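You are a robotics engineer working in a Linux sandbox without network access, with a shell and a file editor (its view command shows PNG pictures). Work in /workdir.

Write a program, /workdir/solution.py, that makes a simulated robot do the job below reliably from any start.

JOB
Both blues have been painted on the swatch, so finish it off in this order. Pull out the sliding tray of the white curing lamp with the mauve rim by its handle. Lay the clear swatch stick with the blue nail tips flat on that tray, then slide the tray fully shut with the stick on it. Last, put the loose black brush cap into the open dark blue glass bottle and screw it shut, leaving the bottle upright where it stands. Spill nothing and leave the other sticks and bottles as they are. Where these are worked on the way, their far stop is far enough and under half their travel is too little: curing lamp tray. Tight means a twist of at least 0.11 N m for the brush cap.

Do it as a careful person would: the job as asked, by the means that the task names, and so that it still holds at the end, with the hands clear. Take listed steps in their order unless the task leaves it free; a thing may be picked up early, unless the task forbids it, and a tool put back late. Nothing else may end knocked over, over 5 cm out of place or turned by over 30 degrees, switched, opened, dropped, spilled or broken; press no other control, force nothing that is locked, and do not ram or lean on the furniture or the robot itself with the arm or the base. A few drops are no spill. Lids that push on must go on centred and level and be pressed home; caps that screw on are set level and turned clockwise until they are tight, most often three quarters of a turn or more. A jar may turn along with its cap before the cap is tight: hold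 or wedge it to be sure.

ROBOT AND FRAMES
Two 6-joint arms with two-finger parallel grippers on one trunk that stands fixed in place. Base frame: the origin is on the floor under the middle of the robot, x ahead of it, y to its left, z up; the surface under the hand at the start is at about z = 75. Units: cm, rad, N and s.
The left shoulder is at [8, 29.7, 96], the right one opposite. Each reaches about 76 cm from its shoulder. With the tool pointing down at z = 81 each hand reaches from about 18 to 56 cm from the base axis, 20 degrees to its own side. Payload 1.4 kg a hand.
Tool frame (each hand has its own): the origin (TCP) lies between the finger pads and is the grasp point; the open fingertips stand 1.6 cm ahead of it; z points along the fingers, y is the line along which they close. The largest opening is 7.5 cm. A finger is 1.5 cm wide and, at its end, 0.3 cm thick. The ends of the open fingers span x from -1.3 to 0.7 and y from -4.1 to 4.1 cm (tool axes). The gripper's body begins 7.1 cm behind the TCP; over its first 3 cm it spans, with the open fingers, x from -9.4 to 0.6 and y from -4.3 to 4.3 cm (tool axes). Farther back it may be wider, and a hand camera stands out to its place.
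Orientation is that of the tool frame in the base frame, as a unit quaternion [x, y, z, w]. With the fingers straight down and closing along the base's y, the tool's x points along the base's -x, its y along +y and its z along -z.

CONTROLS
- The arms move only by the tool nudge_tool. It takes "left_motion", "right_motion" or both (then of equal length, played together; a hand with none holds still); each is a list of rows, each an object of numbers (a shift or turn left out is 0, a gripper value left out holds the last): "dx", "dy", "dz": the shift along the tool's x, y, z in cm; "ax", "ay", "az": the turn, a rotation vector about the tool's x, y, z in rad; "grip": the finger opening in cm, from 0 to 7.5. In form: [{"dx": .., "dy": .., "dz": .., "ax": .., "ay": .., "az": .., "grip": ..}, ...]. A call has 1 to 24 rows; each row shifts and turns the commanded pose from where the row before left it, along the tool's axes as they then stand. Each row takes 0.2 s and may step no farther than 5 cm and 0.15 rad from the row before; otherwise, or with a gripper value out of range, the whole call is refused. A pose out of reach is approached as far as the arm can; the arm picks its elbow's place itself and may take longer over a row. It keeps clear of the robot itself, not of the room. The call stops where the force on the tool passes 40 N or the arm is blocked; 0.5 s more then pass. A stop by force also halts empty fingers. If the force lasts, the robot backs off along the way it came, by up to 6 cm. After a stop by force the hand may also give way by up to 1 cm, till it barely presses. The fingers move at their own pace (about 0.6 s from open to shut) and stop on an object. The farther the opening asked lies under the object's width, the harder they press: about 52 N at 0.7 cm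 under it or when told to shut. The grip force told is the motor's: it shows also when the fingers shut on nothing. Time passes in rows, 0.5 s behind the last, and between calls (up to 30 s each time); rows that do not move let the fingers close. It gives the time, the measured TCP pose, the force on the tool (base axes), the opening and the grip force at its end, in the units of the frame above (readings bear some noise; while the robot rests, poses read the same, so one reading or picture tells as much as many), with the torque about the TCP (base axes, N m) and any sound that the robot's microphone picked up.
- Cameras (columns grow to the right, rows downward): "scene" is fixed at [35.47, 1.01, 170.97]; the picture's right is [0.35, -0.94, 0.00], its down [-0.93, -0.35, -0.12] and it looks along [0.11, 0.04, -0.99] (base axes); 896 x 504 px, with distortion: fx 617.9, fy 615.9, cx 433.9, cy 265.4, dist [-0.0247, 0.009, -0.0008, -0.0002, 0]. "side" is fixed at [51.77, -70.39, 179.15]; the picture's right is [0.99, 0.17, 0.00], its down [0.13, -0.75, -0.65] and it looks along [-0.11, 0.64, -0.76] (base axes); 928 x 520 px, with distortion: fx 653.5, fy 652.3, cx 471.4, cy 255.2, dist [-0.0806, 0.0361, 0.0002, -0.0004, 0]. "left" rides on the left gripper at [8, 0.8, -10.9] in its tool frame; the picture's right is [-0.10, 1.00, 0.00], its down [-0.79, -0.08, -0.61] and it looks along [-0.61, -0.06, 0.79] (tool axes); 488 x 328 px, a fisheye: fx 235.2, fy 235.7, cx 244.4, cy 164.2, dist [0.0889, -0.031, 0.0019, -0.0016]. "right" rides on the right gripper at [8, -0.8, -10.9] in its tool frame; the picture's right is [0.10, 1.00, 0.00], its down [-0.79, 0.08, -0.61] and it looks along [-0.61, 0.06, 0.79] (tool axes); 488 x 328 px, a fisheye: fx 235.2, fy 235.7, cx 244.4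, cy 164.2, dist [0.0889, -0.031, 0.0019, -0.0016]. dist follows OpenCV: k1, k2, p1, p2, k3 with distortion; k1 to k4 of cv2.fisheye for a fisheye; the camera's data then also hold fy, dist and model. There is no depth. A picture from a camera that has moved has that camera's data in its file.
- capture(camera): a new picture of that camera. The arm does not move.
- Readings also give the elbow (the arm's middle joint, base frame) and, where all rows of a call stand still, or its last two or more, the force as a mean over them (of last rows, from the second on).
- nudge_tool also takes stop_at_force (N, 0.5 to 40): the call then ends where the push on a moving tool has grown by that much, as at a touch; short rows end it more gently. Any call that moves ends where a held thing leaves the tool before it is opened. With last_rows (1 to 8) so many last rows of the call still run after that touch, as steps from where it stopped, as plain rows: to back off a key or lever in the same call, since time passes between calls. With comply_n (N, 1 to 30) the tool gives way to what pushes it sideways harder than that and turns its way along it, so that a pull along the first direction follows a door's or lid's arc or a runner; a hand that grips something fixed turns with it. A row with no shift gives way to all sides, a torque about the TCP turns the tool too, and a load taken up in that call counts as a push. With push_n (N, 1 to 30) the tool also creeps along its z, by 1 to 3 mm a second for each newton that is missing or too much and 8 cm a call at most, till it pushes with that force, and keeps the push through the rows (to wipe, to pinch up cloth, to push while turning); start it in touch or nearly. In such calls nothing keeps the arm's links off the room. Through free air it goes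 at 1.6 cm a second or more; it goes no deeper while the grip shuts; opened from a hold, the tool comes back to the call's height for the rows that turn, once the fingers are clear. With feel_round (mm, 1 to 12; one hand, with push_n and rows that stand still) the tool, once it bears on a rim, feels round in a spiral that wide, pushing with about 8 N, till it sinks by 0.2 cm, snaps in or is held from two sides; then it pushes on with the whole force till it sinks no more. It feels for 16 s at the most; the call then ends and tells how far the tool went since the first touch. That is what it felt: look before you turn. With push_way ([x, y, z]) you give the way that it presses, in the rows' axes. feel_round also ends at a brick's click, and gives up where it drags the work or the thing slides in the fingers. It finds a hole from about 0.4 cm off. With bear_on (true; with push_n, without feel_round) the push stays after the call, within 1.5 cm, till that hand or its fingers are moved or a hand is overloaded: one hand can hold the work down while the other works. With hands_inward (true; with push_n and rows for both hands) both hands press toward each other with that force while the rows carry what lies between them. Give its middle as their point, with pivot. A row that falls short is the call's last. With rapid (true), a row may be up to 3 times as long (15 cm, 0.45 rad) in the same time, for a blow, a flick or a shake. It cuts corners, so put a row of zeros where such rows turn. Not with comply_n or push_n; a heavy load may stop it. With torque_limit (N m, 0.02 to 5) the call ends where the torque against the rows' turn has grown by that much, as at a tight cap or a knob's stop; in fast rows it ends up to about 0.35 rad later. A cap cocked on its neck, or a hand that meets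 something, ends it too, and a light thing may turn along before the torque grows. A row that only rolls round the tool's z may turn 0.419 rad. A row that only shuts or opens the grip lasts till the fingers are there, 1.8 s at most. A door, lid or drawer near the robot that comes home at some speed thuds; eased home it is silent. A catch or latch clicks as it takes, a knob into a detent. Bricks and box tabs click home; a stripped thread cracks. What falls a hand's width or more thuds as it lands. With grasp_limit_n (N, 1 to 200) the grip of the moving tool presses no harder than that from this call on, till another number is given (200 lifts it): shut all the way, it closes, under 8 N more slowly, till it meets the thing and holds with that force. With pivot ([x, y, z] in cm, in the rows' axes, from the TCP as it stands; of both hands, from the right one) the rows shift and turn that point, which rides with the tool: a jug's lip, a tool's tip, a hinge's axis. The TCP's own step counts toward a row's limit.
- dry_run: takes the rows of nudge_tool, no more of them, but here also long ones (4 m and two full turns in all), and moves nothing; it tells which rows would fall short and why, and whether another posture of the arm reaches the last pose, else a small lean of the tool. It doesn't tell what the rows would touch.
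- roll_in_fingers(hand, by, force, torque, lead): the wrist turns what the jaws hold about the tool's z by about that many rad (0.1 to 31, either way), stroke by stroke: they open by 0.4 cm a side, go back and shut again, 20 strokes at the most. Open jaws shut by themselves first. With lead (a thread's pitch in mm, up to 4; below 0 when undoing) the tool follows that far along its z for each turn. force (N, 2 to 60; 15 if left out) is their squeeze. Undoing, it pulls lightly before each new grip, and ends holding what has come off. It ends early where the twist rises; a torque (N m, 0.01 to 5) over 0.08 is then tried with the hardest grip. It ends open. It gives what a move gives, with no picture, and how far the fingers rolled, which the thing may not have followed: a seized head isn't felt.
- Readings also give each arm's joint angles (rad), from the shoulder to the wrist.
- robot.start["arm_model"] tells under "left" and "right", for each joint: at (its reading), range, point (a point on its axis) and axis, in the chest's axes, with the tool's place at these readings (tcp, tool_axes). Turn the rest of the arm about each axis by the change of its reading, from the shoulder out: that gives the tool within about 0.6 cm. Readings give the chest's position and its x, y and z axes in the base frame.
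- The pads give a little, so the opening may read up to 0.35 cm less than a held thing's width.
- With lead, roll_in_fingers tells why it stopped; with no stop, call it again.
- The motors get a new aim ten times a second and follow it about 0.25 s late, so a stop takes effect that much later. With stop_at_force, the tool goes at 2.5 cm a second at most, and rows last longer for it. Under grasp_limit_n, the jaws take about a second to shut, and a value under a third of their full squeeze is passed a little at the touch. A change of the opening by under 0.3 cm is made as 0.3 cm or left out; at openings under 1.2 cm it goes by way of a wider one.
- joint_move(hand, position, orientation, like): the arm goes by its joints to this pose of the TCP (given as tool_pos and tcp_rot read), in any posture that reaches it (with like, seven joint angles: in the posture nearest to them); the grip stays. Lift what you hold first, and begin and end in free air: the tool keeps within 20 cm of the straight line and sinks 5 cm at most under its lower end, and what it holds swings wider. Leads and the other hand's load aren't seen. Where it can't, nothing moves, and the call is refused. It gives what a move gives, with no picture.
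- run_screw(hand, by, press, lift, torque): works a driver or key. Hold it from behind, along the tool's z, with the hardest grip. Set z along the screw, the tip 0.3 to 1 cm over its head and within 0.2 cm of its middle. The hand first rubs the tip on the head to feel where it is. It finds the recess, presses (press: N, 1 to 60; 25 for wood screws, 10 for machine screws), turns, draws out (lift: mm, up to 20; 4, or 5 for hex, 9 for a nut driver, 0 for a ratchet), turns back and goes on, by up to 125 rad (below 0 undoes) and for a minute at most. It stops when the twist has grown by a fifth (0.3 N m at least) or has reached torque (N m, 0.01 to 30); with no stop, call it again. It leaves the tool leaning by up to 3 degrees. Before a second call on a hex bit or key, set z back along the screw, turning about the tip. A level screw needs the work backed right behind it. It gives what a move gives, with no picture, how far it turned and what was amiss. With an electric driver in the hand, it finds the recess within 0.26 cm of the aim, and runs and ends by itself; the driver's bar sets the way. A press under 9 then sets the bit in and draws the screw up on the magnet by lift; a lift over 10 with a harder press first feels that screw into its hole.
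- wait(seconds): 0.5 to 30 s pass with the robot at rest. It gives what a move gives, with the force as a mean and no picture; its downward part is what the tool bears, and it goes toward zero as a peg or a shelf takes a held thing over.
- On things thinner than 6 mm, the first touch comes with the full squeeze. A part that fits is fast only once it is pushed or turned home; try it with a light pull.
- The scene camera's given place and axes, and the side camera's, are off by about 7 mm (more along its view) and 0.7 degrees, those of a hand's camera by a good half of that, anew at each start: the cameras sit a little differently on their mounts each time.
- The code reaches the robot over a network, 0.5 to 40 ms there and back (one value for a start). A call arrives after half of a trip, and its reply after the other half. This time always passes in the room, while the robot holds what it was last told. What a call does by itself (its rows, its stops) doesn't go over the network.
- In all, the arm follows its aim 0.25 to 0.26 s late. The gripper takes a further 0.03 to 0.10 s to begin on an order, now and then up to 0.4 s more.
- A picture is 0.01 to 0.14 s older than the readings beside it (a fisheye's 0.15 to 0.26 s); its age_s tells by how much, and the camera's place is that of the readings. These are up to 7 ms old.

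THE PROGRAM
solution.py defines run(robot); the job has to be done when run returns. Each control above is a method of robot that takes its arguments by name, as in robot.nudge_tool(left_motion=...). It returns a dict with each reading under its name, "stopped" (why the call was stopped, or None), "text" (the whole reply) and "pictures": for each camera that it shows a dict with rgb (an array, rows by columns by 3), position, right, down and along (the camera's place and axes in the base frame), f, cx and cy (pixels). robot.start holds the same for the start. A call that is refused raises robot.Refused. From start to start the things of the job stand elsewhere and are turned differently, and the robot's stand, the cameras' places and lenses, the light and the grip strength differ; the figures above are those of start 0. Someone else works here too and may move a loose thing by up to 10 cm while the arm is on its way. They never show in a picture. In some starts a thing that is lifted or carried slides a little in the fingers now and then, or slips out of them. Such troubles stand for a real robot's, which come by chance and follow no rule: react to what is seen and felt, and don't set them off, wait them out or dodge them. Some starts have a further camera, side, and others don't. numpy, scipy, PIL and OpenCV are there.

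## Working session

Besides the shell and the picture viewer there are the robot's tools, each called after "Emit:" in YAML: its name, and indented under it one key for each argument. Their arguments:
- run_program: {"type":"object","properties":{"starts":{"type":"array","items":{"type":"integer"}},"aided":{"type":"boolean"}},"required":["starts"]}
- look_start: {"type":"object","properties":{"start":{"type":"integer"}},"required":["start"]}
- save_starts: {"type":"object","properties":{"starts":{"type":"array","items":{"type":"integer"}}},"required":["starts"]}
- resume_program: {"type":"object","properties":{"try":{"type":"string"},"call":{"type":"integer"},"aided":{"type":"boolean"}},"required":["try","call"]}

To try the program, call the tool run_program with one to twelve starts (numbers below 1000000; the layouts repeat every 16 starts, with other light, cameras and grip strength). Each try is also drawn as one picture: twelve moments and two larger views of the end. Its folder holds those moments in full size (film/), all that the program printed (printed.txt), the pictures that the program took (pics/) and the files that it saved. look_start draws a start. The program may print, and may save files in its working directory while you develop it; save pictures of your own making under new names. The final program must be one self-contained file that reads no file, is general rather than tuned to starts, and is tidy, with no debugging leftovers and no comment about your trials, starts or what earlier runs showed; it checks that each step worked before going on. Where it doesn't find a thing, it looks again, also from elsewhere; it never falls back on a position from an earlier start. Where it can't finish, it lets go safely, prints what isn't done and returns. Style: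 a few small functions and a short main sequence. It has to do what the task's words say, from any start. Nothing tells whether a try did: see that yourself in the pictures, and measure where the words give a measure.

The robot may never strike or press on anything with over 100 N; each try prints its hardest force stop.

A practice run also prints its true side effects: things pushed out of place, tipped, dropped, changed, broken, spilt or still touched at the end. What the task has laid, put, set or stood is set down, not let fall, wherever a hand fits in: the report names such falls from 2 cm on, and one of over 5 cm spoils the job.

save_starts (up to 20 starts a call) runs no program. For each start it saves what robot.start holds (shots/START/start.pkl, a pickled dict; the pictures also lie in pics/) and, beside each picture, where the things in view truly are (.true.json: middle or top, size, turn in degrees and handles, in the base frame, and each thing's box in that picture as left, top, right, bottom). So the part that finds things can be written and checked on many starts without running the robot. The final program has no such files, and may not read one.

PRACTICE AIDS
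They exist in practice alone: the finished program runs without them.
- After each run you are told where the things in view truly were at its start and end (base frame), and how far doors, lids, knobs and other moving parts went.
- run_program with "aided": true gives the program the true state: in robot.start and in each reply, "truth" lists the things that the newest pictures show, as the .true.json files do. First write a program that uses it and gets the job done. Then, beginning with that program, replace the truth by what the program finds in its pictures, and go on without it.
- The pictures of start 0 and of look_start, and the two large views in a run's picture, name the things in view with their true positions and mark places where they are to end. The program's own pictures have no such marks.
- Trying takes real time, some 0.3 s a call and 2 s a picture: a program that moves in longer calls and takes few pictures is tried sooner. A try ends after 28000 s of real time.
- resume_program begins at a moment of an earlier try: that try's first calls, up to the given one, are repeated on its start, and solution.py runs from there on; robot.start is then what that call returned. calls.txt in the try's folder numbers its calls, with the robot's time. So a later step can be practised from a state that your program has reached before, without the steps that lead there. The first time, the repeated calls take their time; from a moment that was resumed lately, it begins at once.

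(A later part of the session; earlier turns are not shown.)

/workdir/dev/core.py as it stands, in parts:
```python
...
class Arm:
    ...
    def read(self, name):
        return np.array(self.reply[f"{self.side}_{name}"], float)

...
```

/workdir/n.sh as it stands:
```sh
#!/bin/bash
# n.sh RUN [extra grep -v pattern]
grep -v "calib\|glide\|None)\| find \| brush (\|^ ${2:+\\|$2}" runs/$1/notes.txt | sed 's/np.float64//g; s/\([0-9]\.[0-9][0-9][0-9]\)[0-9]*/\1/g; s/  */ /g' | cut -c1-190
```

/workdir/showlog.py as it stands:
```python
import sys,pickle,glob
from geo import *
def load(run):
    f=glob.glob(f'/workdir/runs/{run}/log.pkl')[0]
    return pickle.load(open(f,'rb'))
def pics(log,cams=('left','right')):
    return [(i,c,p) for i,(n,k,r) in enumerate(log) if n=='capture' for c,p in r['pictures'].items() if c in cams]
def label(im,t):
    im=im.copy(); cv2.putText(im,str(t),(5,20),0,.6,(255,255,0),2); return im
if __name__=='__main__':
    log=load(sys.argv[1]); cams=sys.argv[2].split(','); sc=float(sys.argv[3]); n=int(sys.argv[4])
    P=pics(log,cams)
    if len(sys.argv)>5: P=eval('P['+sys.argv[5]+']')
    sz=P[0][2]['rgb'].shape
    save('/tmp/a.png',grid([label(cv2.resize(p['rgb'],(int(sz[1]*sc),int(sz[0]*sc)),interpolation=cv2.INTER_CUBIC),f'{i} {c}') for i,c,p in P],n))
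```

```bash
cd /workdir && for s in 37 100 102 103 104 105 107 109; do ./n.sh 036_start$s | grep -A4 "approach swatch" | grep "approach sw\|touch\|took\|laid" | sed "s/^/$s: /; s/approach swatch stick//" | cut -c1-90; done; cat > /tmp/x.py <<'E'
import sys; sys.path.insert(0,'/workdir')
from showlog import *
np.set_printoptions(precision=2,suppress=True,linewidth=170)
log=load('036_start107')
for i in (125,126,127):
    n,k,r=log[i]; print(i,n,len(k.get('left_motion',[])),r['left_tool_pos'],r['left_tcp_rot'],r['left_force'],r['left_joint angles'])
print([ {a:round(b,2) for a,b in row.items()} for row in log[126][1]['left_motion']][:1])
log=load('036_start109')
for i in (91,92,93,105,106):
    n,k,r=log[i]
    if 'left_tool_pos' in r: print(i,n,len(k.get('left_motion',[])),r['left_tool_pos'],r['left_tcp_rot'],r['left_force'],r['left_joint angles'])
log=load('036_start102'); print(log[376][2]['right_joint angles'],log[370][2]['right_joint angles'])
E
python3 /tmp/x.py
```

```text
37: 138  0.853 [27.74 12.75 75. 93. ] [27.66 13.08 75. 93.5 ]
37: 145 touch [ 0.15 -0.17 0.46] [-0.6 1.6 6.4]
37: 146 took 1.15 1.2 [-0.22 -0.22 0.42]
37: 163  0.863 [31.46 4.2 75. 92.5 ] [31.42 4.58 75. 93. ]
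37: 170 touch [ 0.01 -0.12 0.44] [-0.9 1.3 6.8]
37: 171 took 1.4 0.2 [ 0.11 -0.35 0.45]
37: 187  0.862 [31.59 4.2 75. 93. ] [31.5 4.58 75. 93.5 ]
37: 194 touch [-0.01 -0.15 0.42] [-0.1 0.2 6.7]
37: 195 took 0.97 23.3 [-0.12 -0.28 0.4 ]
37: 201 laid [58.45 4.87 76.21] [-4.2 1. 3.2]
100: 191  0.872 [ 34. 10.17 75. 148. ] [ 33.92 10.29 75. 148.5 ]
100: 198 touch [ 0.09 -0.08 -0.13] [-0.8 -0.4 6. ]
100: 199 took 0.99 24.9 [ 0.13 -0.11 -0.13]
100: 202 laid [36.16 23.71 74.8 ] [ 1.9 -0.4 5.1]
100: 216  0.844 [ 36.46 23.13 75. 109. ] [ 36.38 23.21 75. 110. ]
100: 223 touch [0.33 0.03 0.04] [-0.7 1.4 8.1]
100: 224 took 1.43 0.0 [0.52 0. 0.06]
100: 240  0.855 [ 30.58 23.96 75. 108.5 ] [ 30.62 24.04 75. 108.5 ]
100: 247 touch [0.17 0.01 0.07] [-1.1 0.1 7.1]
100: 248 took 0.96 29.3 [ 0.11 -0.1 0.08]
100: 255 laid [58.83 9.47 76.17] [0. 0. 2.8]
102: 195  0.873 [35.62 24.83 75. 13.5 ] [35.5 24.58 75. 14. ]
102: 202 touch [ 0.08 0.03 -0. ] [-1.3 1.2 7.6]
102: 203 took 1.04 11.3 [ 0.15 0.06 -0. ]
102: 206 laid [35.92 28.77 74.96] [-3.5 -2.3 3.6]
102: 220  0.878 [ 36.17 28.24 75. -71.5 ] [ 35.92 28.16 75. -70.5 ]
102: 227 touch [ 0.09 -0.01 0.08] [-1.3 0.2 7.1]
102: 228 took 1.04 10.2 [-0.1 -0.13 0.08]
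102: 234 laid [56.94 15.2 76.18] [-2.3 0.2 4.2]
103: 138  0.869 [ 38.13 20.37 75. -88. ] [ 38.04 20.54 75. -87.5 ]
103: 145 touch [ 0.02 -0.08 0.2 ] [-1.7 0.5 6.2]
103: 146 took 0.97 27.3 [-0.04 -0.12 0.17]
103: 152 laid [58.87 9.71 76.29] [ 2.5 -0.4 4.1]
104: 143  0.889 [ 25.46 4.28 75. -41. ] [ 25.5 4.37 75. -41.5 ]
104: 150 touch [ 0.16 -0.17 -0.02] [ 0.6 -1.6 5. ]
104: 151 took 0.99 24.9 [ 0.1 -0.22 -0.04]
104: 154 laid [37.79 18.61 74.94] [ 2.6 -4.4 4.7]
104: 211  0.874 [ 36.12 23.26 75. -71.5 ] [ 36.04 23.34 75. -71. ]
104: 218 touch [ 0.06 0.08 -0. ] [-2.7 -0.7 7.2]
104: 219 took 0.99 26.1 [ 0.19 -0.05 -0.01]
104: 225 laid [53.63 9.84 76.2 ] [-1.7 1.9 5. ]
105: 143  0.882 [23.33 12.37 75. 33.5 ] [23.25 12.29 75. 34. ]
105: 150 touch [ 0.05 -0.01 0.09] [-0.5 0.4 5.9]
105: 151 took 0.98 24.2 [-0.23 -0.07 0.09]
105: 154 laid [35.42 26.66 75.54] [-2.1 -1.4 6.7]
105: 169  0.841 [ 36.59 24.04 75. 109. ] [ 36.42 24.12 75. 109. ]
105: 176 touch [-0.02 0.01 0.13] [-1.9 1.1 7.1]
105: 177 took 1.01 9.2 [ 0.29 -0.16 0.14]
105: 183 laid [53.3 10.31 76.17] [0.6 0.3 3. ]
107: 63  0.886 [38.54 10.83 75. 16.5 ] [38.42 10.79 75. 16.5 ]
107: 70 touch [ 0.24 -0.1 0.03] [-1.4 1.3 6.9]
107: 71 took 1.01 22.8 [ 0.31 -0.12 0.04]
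107: 74 laid [36.79 18.11 74.89] [ 0.7 -1.1 4.8]
107: 305  0.864 [ 36.96 17.88 75. -70. ] [ 36.83 17.92 75. -70.5 ]
107: 312 touch [ 0.28 -0.16 0.1 ] [-1.4 0.6 6.9]
107: 313 took 0.98 22.6 [ 0.09 -0.28 0.08]
107: 319 laid [53.38 4.92 76.24] [-3.6 2.3 4.3]
109: 63  0.861 [ 44.42 18.41 75. 121. ] [ 44.25 18.37 75. 120.5 ]
109: 70 touch [ 0.19 -0.01 -0.04] [-1.1 0.6 6.6]
109: 71 took 0.96 29.5 [ 0.54 -0.34 -0.06]
109: 74 laid [37.1 23.45 74.99] [ 0.9 -1. 5.8]
109: 185  0.859 [ 37.34 23.17 75. 109. ] [ 37.17 23.25 75. 110.5 ]
109: 192 touch [ 0.05 -0. 0.12] [-3. 0.8 8.1]
109: 193 took 0.99 14.8 [ 0.24 -0.17 0.11]
109: 199 laid [59.31 9.58 76.09] [-4.1 0.7 3.4]
125 nudge_tool 5 [52.73, 4.32, 89.08] [-0.038, 0.934, -0.03, 0.354] [5.2, -2.9, -0.6] [0.565, 0.627, 0.0, 1.471, 0.387, 1.908, 0.532]
126 nudge_tool 4 [53.17, 4.18, 79.57] [-0.041, 0.933, -0.029, 0.356] [-0.4, -1.0, 2.1] [0.565, 0.799, 0.0, 1.585, 0.101, 1.915, 0.536]
127 nudge_tool 1 [53.19, 4.3, 78.59] [-0.04, 0.935, -0.026, 0.35] [-4.5, 0.9, 1.6] [0.564, 0.824, 0.0, 1.578, 0.094, 1.913, 0.534]
[{'dx': 2.65, 'dy': 0.44, 'dz': 2.7, 'ax': -0.01, 'ay': 0.02, 'az': 0.01}]
92 nudge_tool 5 [56.5, 9.54, 86.14] [0.031, 0.939, 0.023, 0.341] [8.0, -2.7, -0.3] [0.456, 0.737, 0.0, 1.393, 0.375, 1.878, 0.288]
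93 nudge_tool 4 [56.17, 9.61, 77.22] [0.031, 0.939, 0.022, 0.341] [4.1, -1.1, -0.6] [0.457, 0.881, 0.0, 1.52, 0.101, 1.878, 0.288]
105 nudge_tool 1 [59.45, 8.96, 91.62] [0.161, 0.935, -0.03, 0.315] [-12.3, 3.9, -2.9] [0.396, 0.826, 0.0, 1.0, 0.675, 1.651, 0.03]
106 nudge_tool 1 [59.46, 9.01, 91.64] [0.16, 0.935, -0.029, 0.315] [-5.2, 0.7, -0.6] [0.394, 0.826, 0.0, 1.0, 0.674, 1.651, 0.03]
[0.286, 0.688, 0.0, 1.742, 0.548, 0.782, 2.096] [0.339, 0.66, 0.0, 1.784, 0.593, 0.709, 1.719]
```

```bash
cd /workdir && cat > dev/cmd.py <<'E'
"""cmd.py RUN side i0 i1: integrated command minus measured pose"""
import sys; sys.path.insert(0,'/workdir')
from showlog import *
from scipy.spatial.transform import Rotation as R
np.set_printoptions(precision=2,suppress=True,linewidth=170)
log=load(sys.argv[1]); side=sys.argv[2]; i0,i1=int(sys.argv[3]),int(sys.argv[4])
def pose(r):
    T=np.eye(4); T[:3,3]=r[side+'_tool_pos']; T[:3,:3]=R.from_quat(r[side+'_tcp_rot']).as_matrix(); return T
C=pose(log[0][2])
for i,(n,k,r) in enumerate(log):
    if side+'_tool_pos' not in r: continue
    rows=k.get(side+'_motion',[])
    for w in rows:
        S=np.eye(4); S[:3,3]=[w.get(a,0) for a in('dx','dy','dz')]; S[:3,:3]=R.from_rotvec([w.get(a,0) for a in('ax','ay','az')]).as_matrix(); C=C@S
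    P=pose(r)
    if i0<=i<=i1 and rows: print(i,len(rows),{a:b for a,b in k.items() if a in('push_n','grasp_limit_n')},'at',P[:3,3],'cmd-at',C[:3,3]-P[:3,3],'F',r[side+'_force'])
    if r['stopped'] or (rows and 'push_n' in k): C=P
E
python3 dev/cmd.py 036_start107 left 64 101;  python3 - <<'E'
import sys; sys.path.insert(0,'/workdir')
from showlog import *
log=load('036_start107')
for i in (70,74):
    print(log[i][2]['text'][-420:])
E
```

```text
64 1 {'grasp_limit_n': 200} at [38.16 10.81 88.09] cmd-at [-0.16 -0.18 -0.52] F [-0.8, -0.1, 1.2]
65 4 {} at [38.37 10.86 78.87] cmd-at [-0.29 -0.04 -0.28] F [0.4, -0.3, 2.8]
66 1 {} at [38.2  10.68 78.51] cmd-at [-0.02 -0.4  -0.03] F [-3.1, 1.8, 1.5]
67 1 {} at [38.58 10.42 78.39] cmd-at [-0.41 -0.07 -0.36] F [-1.5, 1.2, 1.9]
68 1 {} at [38.35 10.6  77.72] cmd-at [-0.27 -0.13 -0.27] F [-3.7, 2.6, 1.9]
69 1 {} at [38.51 10.46 77.4 ] cmd-at [-0.41 -0.08 -0.43] F [0.2, -0.1, 2.5]
70 9 {'push_n': 3} at [38.53 10.4  76.7 ] cmd-at [-0.43 -0.02  0.27] F [-1.4, 1.3, 6.9]
71 1 {'grasp_limit_n': 14} at [38.6  10.37 76.71] cmd-at [-0.07  0.03 -0.01] F [2.0, -0.2, 6.0]
72 1 {} at [38.65 10.52 76.7 ] cmd-at [-0.75  0.28 -0.04] F [-3.1, 2.0, 5.3]
73 14 {} at [36.91 18.4  76.75] cmd-at [-0.77  0.95  0.63] F [1.7, -2.0, 1.0]
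74 9 {'push_n': 1} at [36.91 18.45 76.7 ] cmd-at [-0.77  0.9   0.68] F [0.7, -1.1, 4.8]
75 1 {'grasp_limit_n': 200} at [37.56 18.64 76.78] cmd-at [-0.65 -0.19 -0.08] F [-0.2, -0.6, 4.7]
76 2 {} at [35.8  19.22 78.39] cmd-at [ 1.46 -0.87  1.53] F [-0.8, -0.6, -2.0]
77 4 {} at [36.13 19.1  87.14] cmd-at [ 0.99 -0.71  1.49] F [-2.5, 1.2, -2.8]
78 1 {'grasp_limit_n': 200} at [36.21 19.16 87.31] cmd-at [ 0.91 -0.77  1.32] F [-1.0, -0.3, -1.6]
81 12 {} at [28.28 42.1  99.92] cmd-at [0.33 0.18 0.24] F [-3.2, -2.7, -3.8]
82 1 {} at [28.28 42.13 99.93] cmd-at [0.33 0.15 0.23] F [-0.5, -1.1, -2.5]
84 14 {} at [53.87  4.8  87.61] cmd-at [ 0.78 -0.8   1.94] F [-10.4, 6.2, -1.3]
85 1 {} at [53.87  4.77 87.63] cmd-at [ 0.78 -0.77  1.92] F [-5.8, 2.9, -0.2]
88 1 {} at [53.87  4.88 87.56] cmd-at [ 0.55 -0.91  1.86] F [-3.1, 2.5, 0.6]
89 1 {} at [53.87  4.89 87.57] cmd-at [ 0.55 -0.92  1.85] F [-4.6, 4.3, -1.2]
92 5 {} at [47.65  4.56 87.72] cmd-at [ 0.74 -0.73  2.63] F [7.4, -2.3, 0.1]
93 1 {} at [47.65  4.56 87.74] cmd-at [ 0.74 -0.73  2.61] F [4.0, -2.5, -0.4]
96 5 {} at [53.69  4.61 87.53] cmd-at [ 0.82 -0.45  1.88] F [-7.7, 3.9, -1.1]
97 1 {} at [53.7   4.61 87.54] cmd-at [ 0.81 -0.45  1.87] F [-5.7, 2.5, -1.2]
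100 5 {} at [51.9   5.06 85.33] cmd-at [ 0.67 -0.89  2.93] F [0.7, 0.1, -0.4]
101 4 {} at [51.46  5.53 76.96] cmd-at [ 0.73 -1.12  0.4 ] F [-0.8, -0.2, 1.0]
ce: [-2.4, 0.5, -1.8]
right_mean force: [-2.56, 0.49, -1.41]
right_wrist_torque: [0.03, -0.03, 0.03]
right_opening: 7.5
right_grasp_force: 0.0
right_joint angles: [-0.389, 0.119, 0.0, 1.62, 1.478, 1.604, -0.333]
right_elbow: [10.71, -31.9, 122.21]
left joints allow a turn about the tool's z of: [3.142, -1.047]
chest position: [-0.02, -0.01, 96.01]
chest axes: [[1.0, 0.0, 0.0001], [0.0, 1.0, 0.0], [-0.0001, 0.0, 1.0]]
2.7, 0.1, -1.0]
right_mean force: [-2.25, 0.53, -1.1]
right_wrist_torque: [0.01, -0.05, 0.02]
right_opening: 7.5
right_grasp_force: 0.0
right_joint angles: [-0.389, 0.119, 0.0, 1.62, 1.478, 1.604, -0.333]
right_elbow: [10.71, -31.9, 122.21]
left joints allow a turn about the tool's z of: [1.222, -3.142]
chest position: [-0.01, -0.01, 96.01]
chest axes: [[1.0, 0.0, 0.0001], [0.0, 1.0, 0.0001], [-0.0001, -0.0001, 1.0]]
```

```bash
cd /workdir && cat > /tmp/h.py <<'E'
import sys; sys.path.insert(0,'/workdir')
from showlog import *
from scipy.spatial.transform import Rotation as R
np.set_printoptions(precision=2,suppress=True,linewidth=170)
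def pose(r,side):
    T=np.eye(4); T[:3,3]=r[side+'_tool_pos']; T[:3,:3]=R.from_quat(r[side+'_tcp_rot']).as_matrix(); return T
res={}
for s in (37,100,103,104,105,107,109):
  log=load(f'036_start{s}')
  for side in ('left','right'):
   for H in ('none','all','pos','z','z+up'):
    C=pose(log[0][2],side); seen=False;E=[];E0=[]
    for i,(n,k,r) in enumerate(log):
        if side+'_tool_pos' not in r: continue
        rows=k.get(side+'_motion',[])
        for w in rows:
            S=np.eye(4); S[:3,3]=[w.get(a,0) for a in('dx','dy','dz')]; S[:3,:3]=R.from_rotvec([w.get(a,0) for a in('ax','ay','az')]).as_matrix(); C=C@S
        P=pose(r,side)
        if r['stopped']: C=P; seen=False
        elif rows and 'push_n' in k:
            seen=True
            if H=='all': C=P
            if H=='pos': C[:3,3]=P[:3,3]
            if H=='z': C[2,3]=P[2,3]
            if H=='z+up':
                d=C[:3,:3]@np.array(k['push_way']); C[:3,3]+=d*(d@(P[:3,3]-C[:3,3]))
        elif rows and P[2,3]>86 and len(rows)>3:
            (E if seen else E0).append(np.r_[C[:3,3]-P[:3,3],np.degrees(R.from_matrix(C[:3,:3]@P[:3,:3].T).as_rotvec())])
    res.setdefault(H,[]).extend(E); res.setdefault('synced',[]).extend(E0)
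for H,E in res.items(): E=np.array(E); print(H,len(E),E.mean(0),np.sqrt((E**2).mean(0)))
E
python3 /tmp/h.py
```

```text
none 341 [-0.02 -0.09  3.22  0.2  -0.26 -0.  ] [0.24 0.21 4.3  0.65 0.65 0.28]
synced 1615 [-0.01 -0.02  0.14  0.01 -0.21  0.06] [0.16 0.19 0.52 0.43 0.68 0.32]
all 341 [ 0.04 -0.13  0.9  -0.22 -0.79  0.01] [0.35 0.28 1.08 0.82 1.65 0.4 ]
pos 341 [ 0.15 -0.22  1.1   0.2  -0.26 -0.  ] [0.69 0.37 1.31 0.65 0.65 0.28]
z 341 [-0.02 -0.09  1.1   0.2  -0.26 -0.  ] [0.24 0.21 1.31 0.65 0.65 0.28]
z+up 341 [ 0.05 -0.07  1.11  0.2  -0.26 -0.  ] [0.22 0.19 1.32 0.65 0.65 0.28]
```

```bash
cd /workdir && cat > /tmp/h2.py <<'E'
exec(open('/tmp/h.py').read().split('res={}')[0])
for s in (37,100,103,104,105,107,109):
  log=load(f'036_start{s}')
  for side in ('left','right'):
    C=pose(log[0][2],side); cur=None; out=[]
    for i,(n,k,r) in enumerate(log):
        if side+'_tool_pos' not in r: continue
        rows=k.get(side+'_motion',[])
        for w in rows:
            S=np.eye(4); S[:3,3]=[w.get(a,0) for a in('dx','dy','dz')]; S[:3,:3]=R.from_rotvec([w.get(a,0) for a in('ax','ay','az')]).as_matrix(); C=C@S
        P=pose(r,side)
        if r['stopped']: C=P; cur=None
        elif rows and 'push_n' in k:
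            cur=[i,k['push_n'],round(C[2,3]-P[2,3],2),r[side+'_force'][2],[]]; out.append(cur); C[2,3]=P[2,3]
        elif rows and P[2,3]>86 and len(rows)>3 and cur: cur[-1].append(C[2,3]-P[2,3]-0.14)
    for c in out:
        if len(c[-1])>4: print(s,side,c[:4],len(c[-1]),round(-np.mean(c[-1]),2))
E
python3 /tmp/h2.py | head -30; python3 - <<'E'
import sys; sys.path.insert(0,'/workdir')
from showlog import *
log=load('036_start107')
print(log[70][2]['text'][:300])
E
```

```text
37 left [201, 1, np.float64(0.22), 3.2] 20 -1.95
37 right [304, 3, np.float64(0.54), 9.2] 22 -0.41
100 left [255, 1, np.float64(0.22), 2.8] 15 -1.77
100 right [359, 3, np.float64(0.25), 8.0] 20 -0.33
103 left [152, 1, np.float64(0.67), 4.1] 17 -1.67
103 right [256, 3, np.float64(0.23), 8.4] 14 -0.59
104 left [154, 1, np.float64(0.8), 4.7] 11 -0.75
104 left [225, 1, np.float64(0.65), 5.0] 6 -1.67
105 left [183, 1, np.float64(0.38), 3.0] 20 -1.53
105 right [317, 3, np.float64(1.27), 8.3] 40 -0.26
107 left [74, 1, np.float64(0.78), 4.8] 5 -0.98
107 left [319, 1, np.float64(0.56), 4.3] 17 -1.43
107 right [482, 3, np.float64(0.8), 9.8] 19 -0.12
109 left [199, 1, np.float64(0.66), 3.4] 39 -1.74
time: 138.3
left_tool_pos: [38.53, 10.4, 76.7]
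left_tcp_rot: [-0.173, 0.97, 0.002, 0.172]
left_force: [-1.4, 1.3, 6.9]
left_mean force: [-0.55, 1.0, 5.66]
left_wrist_torque: [0.12, 0.13, 0.01]
left_opening: 2.83
left_grasp_force: 0.7
left_joint angles: [0.555, 0.564, 0.0, 2.004, 0.316, 1.803, 0.878]
```

```bash
cd /workdir && python3 - <<'E'
import sys; sys.path.insert(0,'/workdir')
from showlog import *
for run,ii in (('036_start37',(145,146,147,170,171,172,194,195,196)),('036_start100',(223,224,225,247,248))):
    log=load(run)
    for i in ii:
        n,k,r=log[i]; print(run,i,r['time'],k['left_motion'][0] if 'grasp_limit_n' in k else '',r['left_opening'],r['left_grasp_force'],r['left_tool_pos'],r['left_force'],r['stopped'])
E
python3 - <<'E'
import sys; sys.path.insert(0,'/workdir')
from showlog import *
log=load('036_start37')
print(log[171][2]['text'][:200])
for i,(n,k,r) in enumerate(log[:200]):
    for t in r.get('truth',[]):
        if t['name']=='blue swatch stick' and i>120: print(i,t['centre'],t['yaw'],t['tilt'])
E
```

```text
036_start37 145 221.4  2.84 0.4 [27.99, 13.46, 76.86] [-0.6, 1.6, 6.4] None
036_start37 146 223.2 {'grip': 0.8699999999999999} 1.15 1.2 [27.64, 13.42, 76.82] [-1.9, 0.6, 7.1] None
036_start37 147 224.5 {'grip': 2.8} 2.74 0.0 [27.62, 13.41, 76.86] [-0.7, 0.1, -1.0] None
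036_start37 170 252.8  2.84 1.0 [31.52, 4.9, 76.97] [-0.9, 1.3, 6.8] None
036_start37 171 254.8 {'grip': 0.8699999999999999} 1.4 0.2 [31.61, 4.69, 76.97] [-2.9, 2.7, 4.0] None
036_start37 172 255.7 {'grip': 2.8} 2.81 0.1 [31.94, 4.67, 76.98] [-1.9, 1.7, 5.3] None
036_start37 194 281.3  2.81 0.4 [31.66, 4.9, 76.95] [-0.1, 0.2, 6.7] None
036_start37 195 283.2 {'grip': 0.8699999999999999} 0.97 23.3 [31.56, 4.8, 76.92] [-1.6, 1.7, 4.3] None
036_start37 196 284.3  0.97 23.5 [32.07, 4.87, 79.6] [0.2, 0.0, -3.8] None
036_start100 223 315.0  2.82 0.6 [36.61, 24.24, 76.89] [-0.7, 1.4, 8.1] None
036_start100 224 317.1 {'grip': 0.8699999999999999} 1.43 0.0 [36.79, 24.23, 76.91] [-4.8, -1.3, 5.6] None
036_start100 225 318.5 {'grip': 2.8} 2.85 0.0 [36.98, 24.22, 76.97] [-0.2, -0.1, 0.5] None
036_start100 247 345.6  2.85 0.1 [30.57, 25.12, 76.88] [-1.1, 0.1, 7.1] None
036_start100 248 347.4 {'grip': 0.8699999999999999} 0.96 29.3 [30.51, 25.03, 76.89] [-1.4, -0.8, 6.7] None
time: 254.8
left_tool_pos: [31.61, 4.69, 76.97]
left_tcp_rot: [0.65, 0.689, -0.222, 0.23]
left_force: [-2.9, 2.7, 4.0]
left_mean force: [-2.56, 2.23, 6.65]
left_wrist_torque: [0.0, 0.07, -0.08]
left_o
121 [28.2, 13.2, 75.2] 93.0 0
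122 [28.2, 13.2, 75.2] 93.0 0
123 [28.2, 13.2, 75.2] 93.0 0
124 [28.2, 13.2, 75.2] 93.0 0
125 [28.2, 13.2, 75.2] 93.0 0
126 [28.2, 13.2, 75.2] 93.0 0
127 [28.2, 13.2, 75.2] 93.0 0
128 [28.2, 13.2, 75.2] 93.0 0
129 [28.2, 13.2, 75.2] 93.0 0
130 [28.2, 13.2, 75.2] 93.0 0
131 [28.2, 13.2, 75.2] 93.0 0
132 [28.2, 13.2, 75.2] 93.0 0
133 [28.2, 13.2, 75.2] 93.0 0
134 [28.2, 13.2, 75.2] 93.0 0
135 [28.2, 13.2, 75.2] 93.0 0
136 [28.2, 13.2, 75.2] 93.0 0
137 [28.2, 13.2, 75.2] 93.0 0
138 [28.2, 13.2, 75.2] 93.0 0
139 [28.2, 13.2, 75.2] 93.0 0
140 [30.2, 8.6, 75.2] 93.0 0
141 [31.9, 4.7, 75.2] 93.0 0
142 [31.9, 4.7, 75.2] 93.0 0
143 [31.9, 4.7, 75.2] 93.0 0
144 [31.9, 4.7, 75.2] 93.0 0
145 [31.9, 4.7, 75.2] 93.0 0
146 [31.9, 4.7, 75.2] 93.0 0
147 [31.9, 4.7, 75.2] 93.0 0
148 [31.9, 4.7, 75.2] 93.0 0
149 [31.9, 4.7, 75.2] 93.0 0
150 [31.9, 4.7, 75.2] 93.0 0
151 [31.9, 4.7, 75.2] 93.0 0
152 [31.9, 4.7, 75.2] 93.0 0
153 [31.9, 4.7, 75.2] 93.0 0
154 [31.9, 4.7, 75.2] 93.0 0
155 [31.9, 4.7, 75.2] 93.0 0
156 [31.9, 4.7, 75.2] 93.0 0
157 [31.9, 4.7, 75.2] 93.0 0
158 [31.9, 4.7, 75.2] 93.0 0
159 [31.9, 4.7, 75.2] 93.0 0
160 [31.9, 4.7, 75.2] 93.0 0
161 [31.9, 4.7, 75.2] 93.0 0
162 [31.9, 4.7, 75.2] 93.0 0
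163 [31.9, 4.7, 75.2] 93.0 0
164 [31.9, 4.7, 75.2] 93.0 0
165 [31.9, 4.7, 75.2] 93.0 0
166 [31.9, 4.7, 75.2] 93.0 0
167 [31.9, 4.7, 75.2] 93.0 0
168 [31.9, 4.7, 75.2] 93.0 0
169 [31.9, 4.7, 75.2] 93.0 0
170 [31.9, 4.7, 75.2] 93.0 0
171 [32.0, 4.8, 75.2] 93.0 0
172 [32.0, 4.8, 75.2] 93.0 0
173 [32.0, 4.8, 75.2] 93.0 0
174 [32.0, 4.8, 75.2] 93.0 0
175 [32.0, 4.8, 75.2] 93.0 0
176 [32.0, 4.8, 75.2] 93.0 0
177 [32.0, 4.8, 75.2] 93.0 0
178 [32.0, 4.8, 75.2] 93.0 0
179 [32.0, 4.8, 75.2] 93.0 0
180 [32.0, 4.8, 75.2] 93.0 0
181 [32.0, 4.8, 75.2] 93.0 0
182 [32.0, 4.8, 75.2] 93.0 0
183 [32.0, 4.8, 75.2] 93.0 0
184 [32.0, 4.8, 75.2] 93.0 0
185 [32.0, 4.8, 75.2] 93.0 0
186 [32.0, 4.8, 75.2] 93.0 0
187 [32.0, 4.8, 75.2] 93.0 0
188 [32.0, 4.8, 75.2] 93.0 0
189 [32.0, 4.8, 75.2] 93.0 0
190 [32.0, 4.8, 75.2] 93.0 0
191 [32.0, 4.8, 75.2] 93.0 0
192 [32.0, 4.8, 75.2] 93.0 0
193 [32.0, 4.8, 75.2] 93.0 0
194 [32.0, 4.8, 75.2] 93.0 0
195 [32.0, 4.7, 75.2] 93.0 0
196 [32.5, 4.8, 77.8] 93.0 2
197 [58.6, 5.2, 78.5] 131.0 1
198 [58.5, 5.0, 77.9] 131.0 1
199 [58.7, 5.0, 77.6] 131.0 1
```

```bash
cd /workdir && python3 dev/cmd.py 036_start102 left 79 116 | cut -c1-120; grep "LAMP" runs/036_start102/notes.txt | head -4; python3 dev/cmd.py 036_start107 right 146 149;python3 dev/cmd.py 036_start103 right 86 92
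```

```text
87 1 {} at [62.05 14.25 77.44] cmd-at [-0.62  0.33  0.07] F [4.9, -1.5, -4.3]
88 1 {} at [61.71 14.21 77.4 ] cmd-at [-1.47  0.44 -0.62] F [9.7, -2.0, -0.4]
89 1 {} at [60.87 14.3  77.38] cmd-at [-2.12  0.56 -1.3 ] F [10.3, -3.0, -0.2]
90 1 {} at [60.16 14.4  77.3 ] cmd-at [-2.65  0.55 -1.81] F [2.6, -0.3, -0.2]
91 1 {} at [59.52 14.41 77.34] cmd-at [-3.34  0.65 -2.47] F [8.0, -1.7, -0.5]
92 1 {} at [58.85 14.41 77.28] cmd-at [-3.79  0.73 -2.95] F [8.3, -1.8, -0.6]
93 1 {} at [58.2  14.4  77.26] cmd-at [-4.41  0.88 -3.52] F [9.1, -2.4, 1.1]
94 1 {} at [57.36 14.36 77.15] cmd-at [-4.83  1.09 -3.78] F [6.0, -0.3, 1.7]
95 1 {} at [56.66 14.35 77.13] cmd-at [-5.34  1.18 -4.07] F [9.4, -1.4, 2.0]
96 1 {} at [55.85 14.34 77.11] cmd-at [-5.63  1.34 -4.29] F [7.8, -1.7, 2.5]
97 1 {} at [55.26 14.3  77.1 ] cmd-at [-6.07  1.49 -4.48] F [7.5, -1.4, 2.7]
98 1 {} at [54.42 14.28 77.05] cmd-at [-6.32  1.63 -4.62] F [5.7, -0.3, 4.2]
99 1 {} at [53.45 14.32 77.02] cmd-at [-6.3   1.74 -4.59] F [2.9, 1.4, 4.5]
100 1 {} at [52.98 14.34 77.05] cmd-at [-6.59  1.74 -4.61] F [7.6, -1.7, 3.0]
101 1 {} at [52.28 14.34 77.02] cmd-at [-6.74  1.88 -4.73] F [6.6, -0.9, 6.0]
102 1 {} at [51.42 14.3  77.05] cmd-at [-6.71  1.99 -4.58] F [7.1, -1.4, 4.9]
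103 1 {} at [50.86 14.28 77.07] cmd-at [-6.84  2.08 -4.56] F [7.6, -3.0, 2.8]
105 1 {} at [50.63 14.31 76.86] cmd-at [-6.98  2.13 -4.58] F [6.8, -1.2, 4.1]
106 1 {} at [50.18 14.3  76.8 ] cmd-at [-6.91  2.16 -4.59] F [6.3, -0.4, 5.2]
107 1 {} at [49.8  14.31 76.8 ] cmd-at [-6.82  2.2  -4.56] F [5.6, -1.0, 4.4]
108 1 {} at [49.77 14.32 76.77] cmd-at [-6.87  2.18 -4.57] F [6.5, -1.4, 5.0]
109 1 {} at [49.36 14.3  76.74] cmd-at [-6.76  2.21 -4.51] F [5.2, -0.7, 4.7]
110 1 {} at [49.28 14.31 76.69] cmd-at [-6.86  2.21 -4.49] F [8.2, -1.2, 3.9]
112 4 {} at [49.67 14.36 77.01] cmd-at [-0.39 -0.05 -0.32] F [-3.6, 1.9, 3.2]
104    LAMP most 8.99 [[50.9, 14.7, 76.5]] [-1.0, -0.01, 0.0]
111    LAMP all 10.47 [[49.4, 14.7, 76.1]] [-1.0, -0.01, -0.03]
156    LAMP most 10.45 [[49.2, 14.9, 76.5]] [-1.0, -0.01, 0.0]
163    LAMP all 11.46 [[47.7, 14.8, 76.5]] [-1.0, -0.01, 0.0]
146 1 {} at [61.94 -2.88 84.11] cmd-at [-0.89 -0.32 -2.12] F [-0.8, -0.7, 3.0]
147 1 {} at [61.89 -2.86 84.07] cmd-at [-1.62 -0.71 -3.66] F [0.6, 0.0, 6.0]
148 1 {} at [61.98 -2.94 83.95] cmd-at [-3.   -1.2  -5.82] F [-4.3, -0.6, 9.1]
149 1 {} at [62.11 -2.52 84.4 ] cmd-at [-4.38 -2.16 -8.21] F [2.1, -0.2, -1.0]
86 1 {} at [66.38  1.52 84.95] cmd-at [-3.25 -1.67 -8.01] F [-8.3, -3.4, 9.3]
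```

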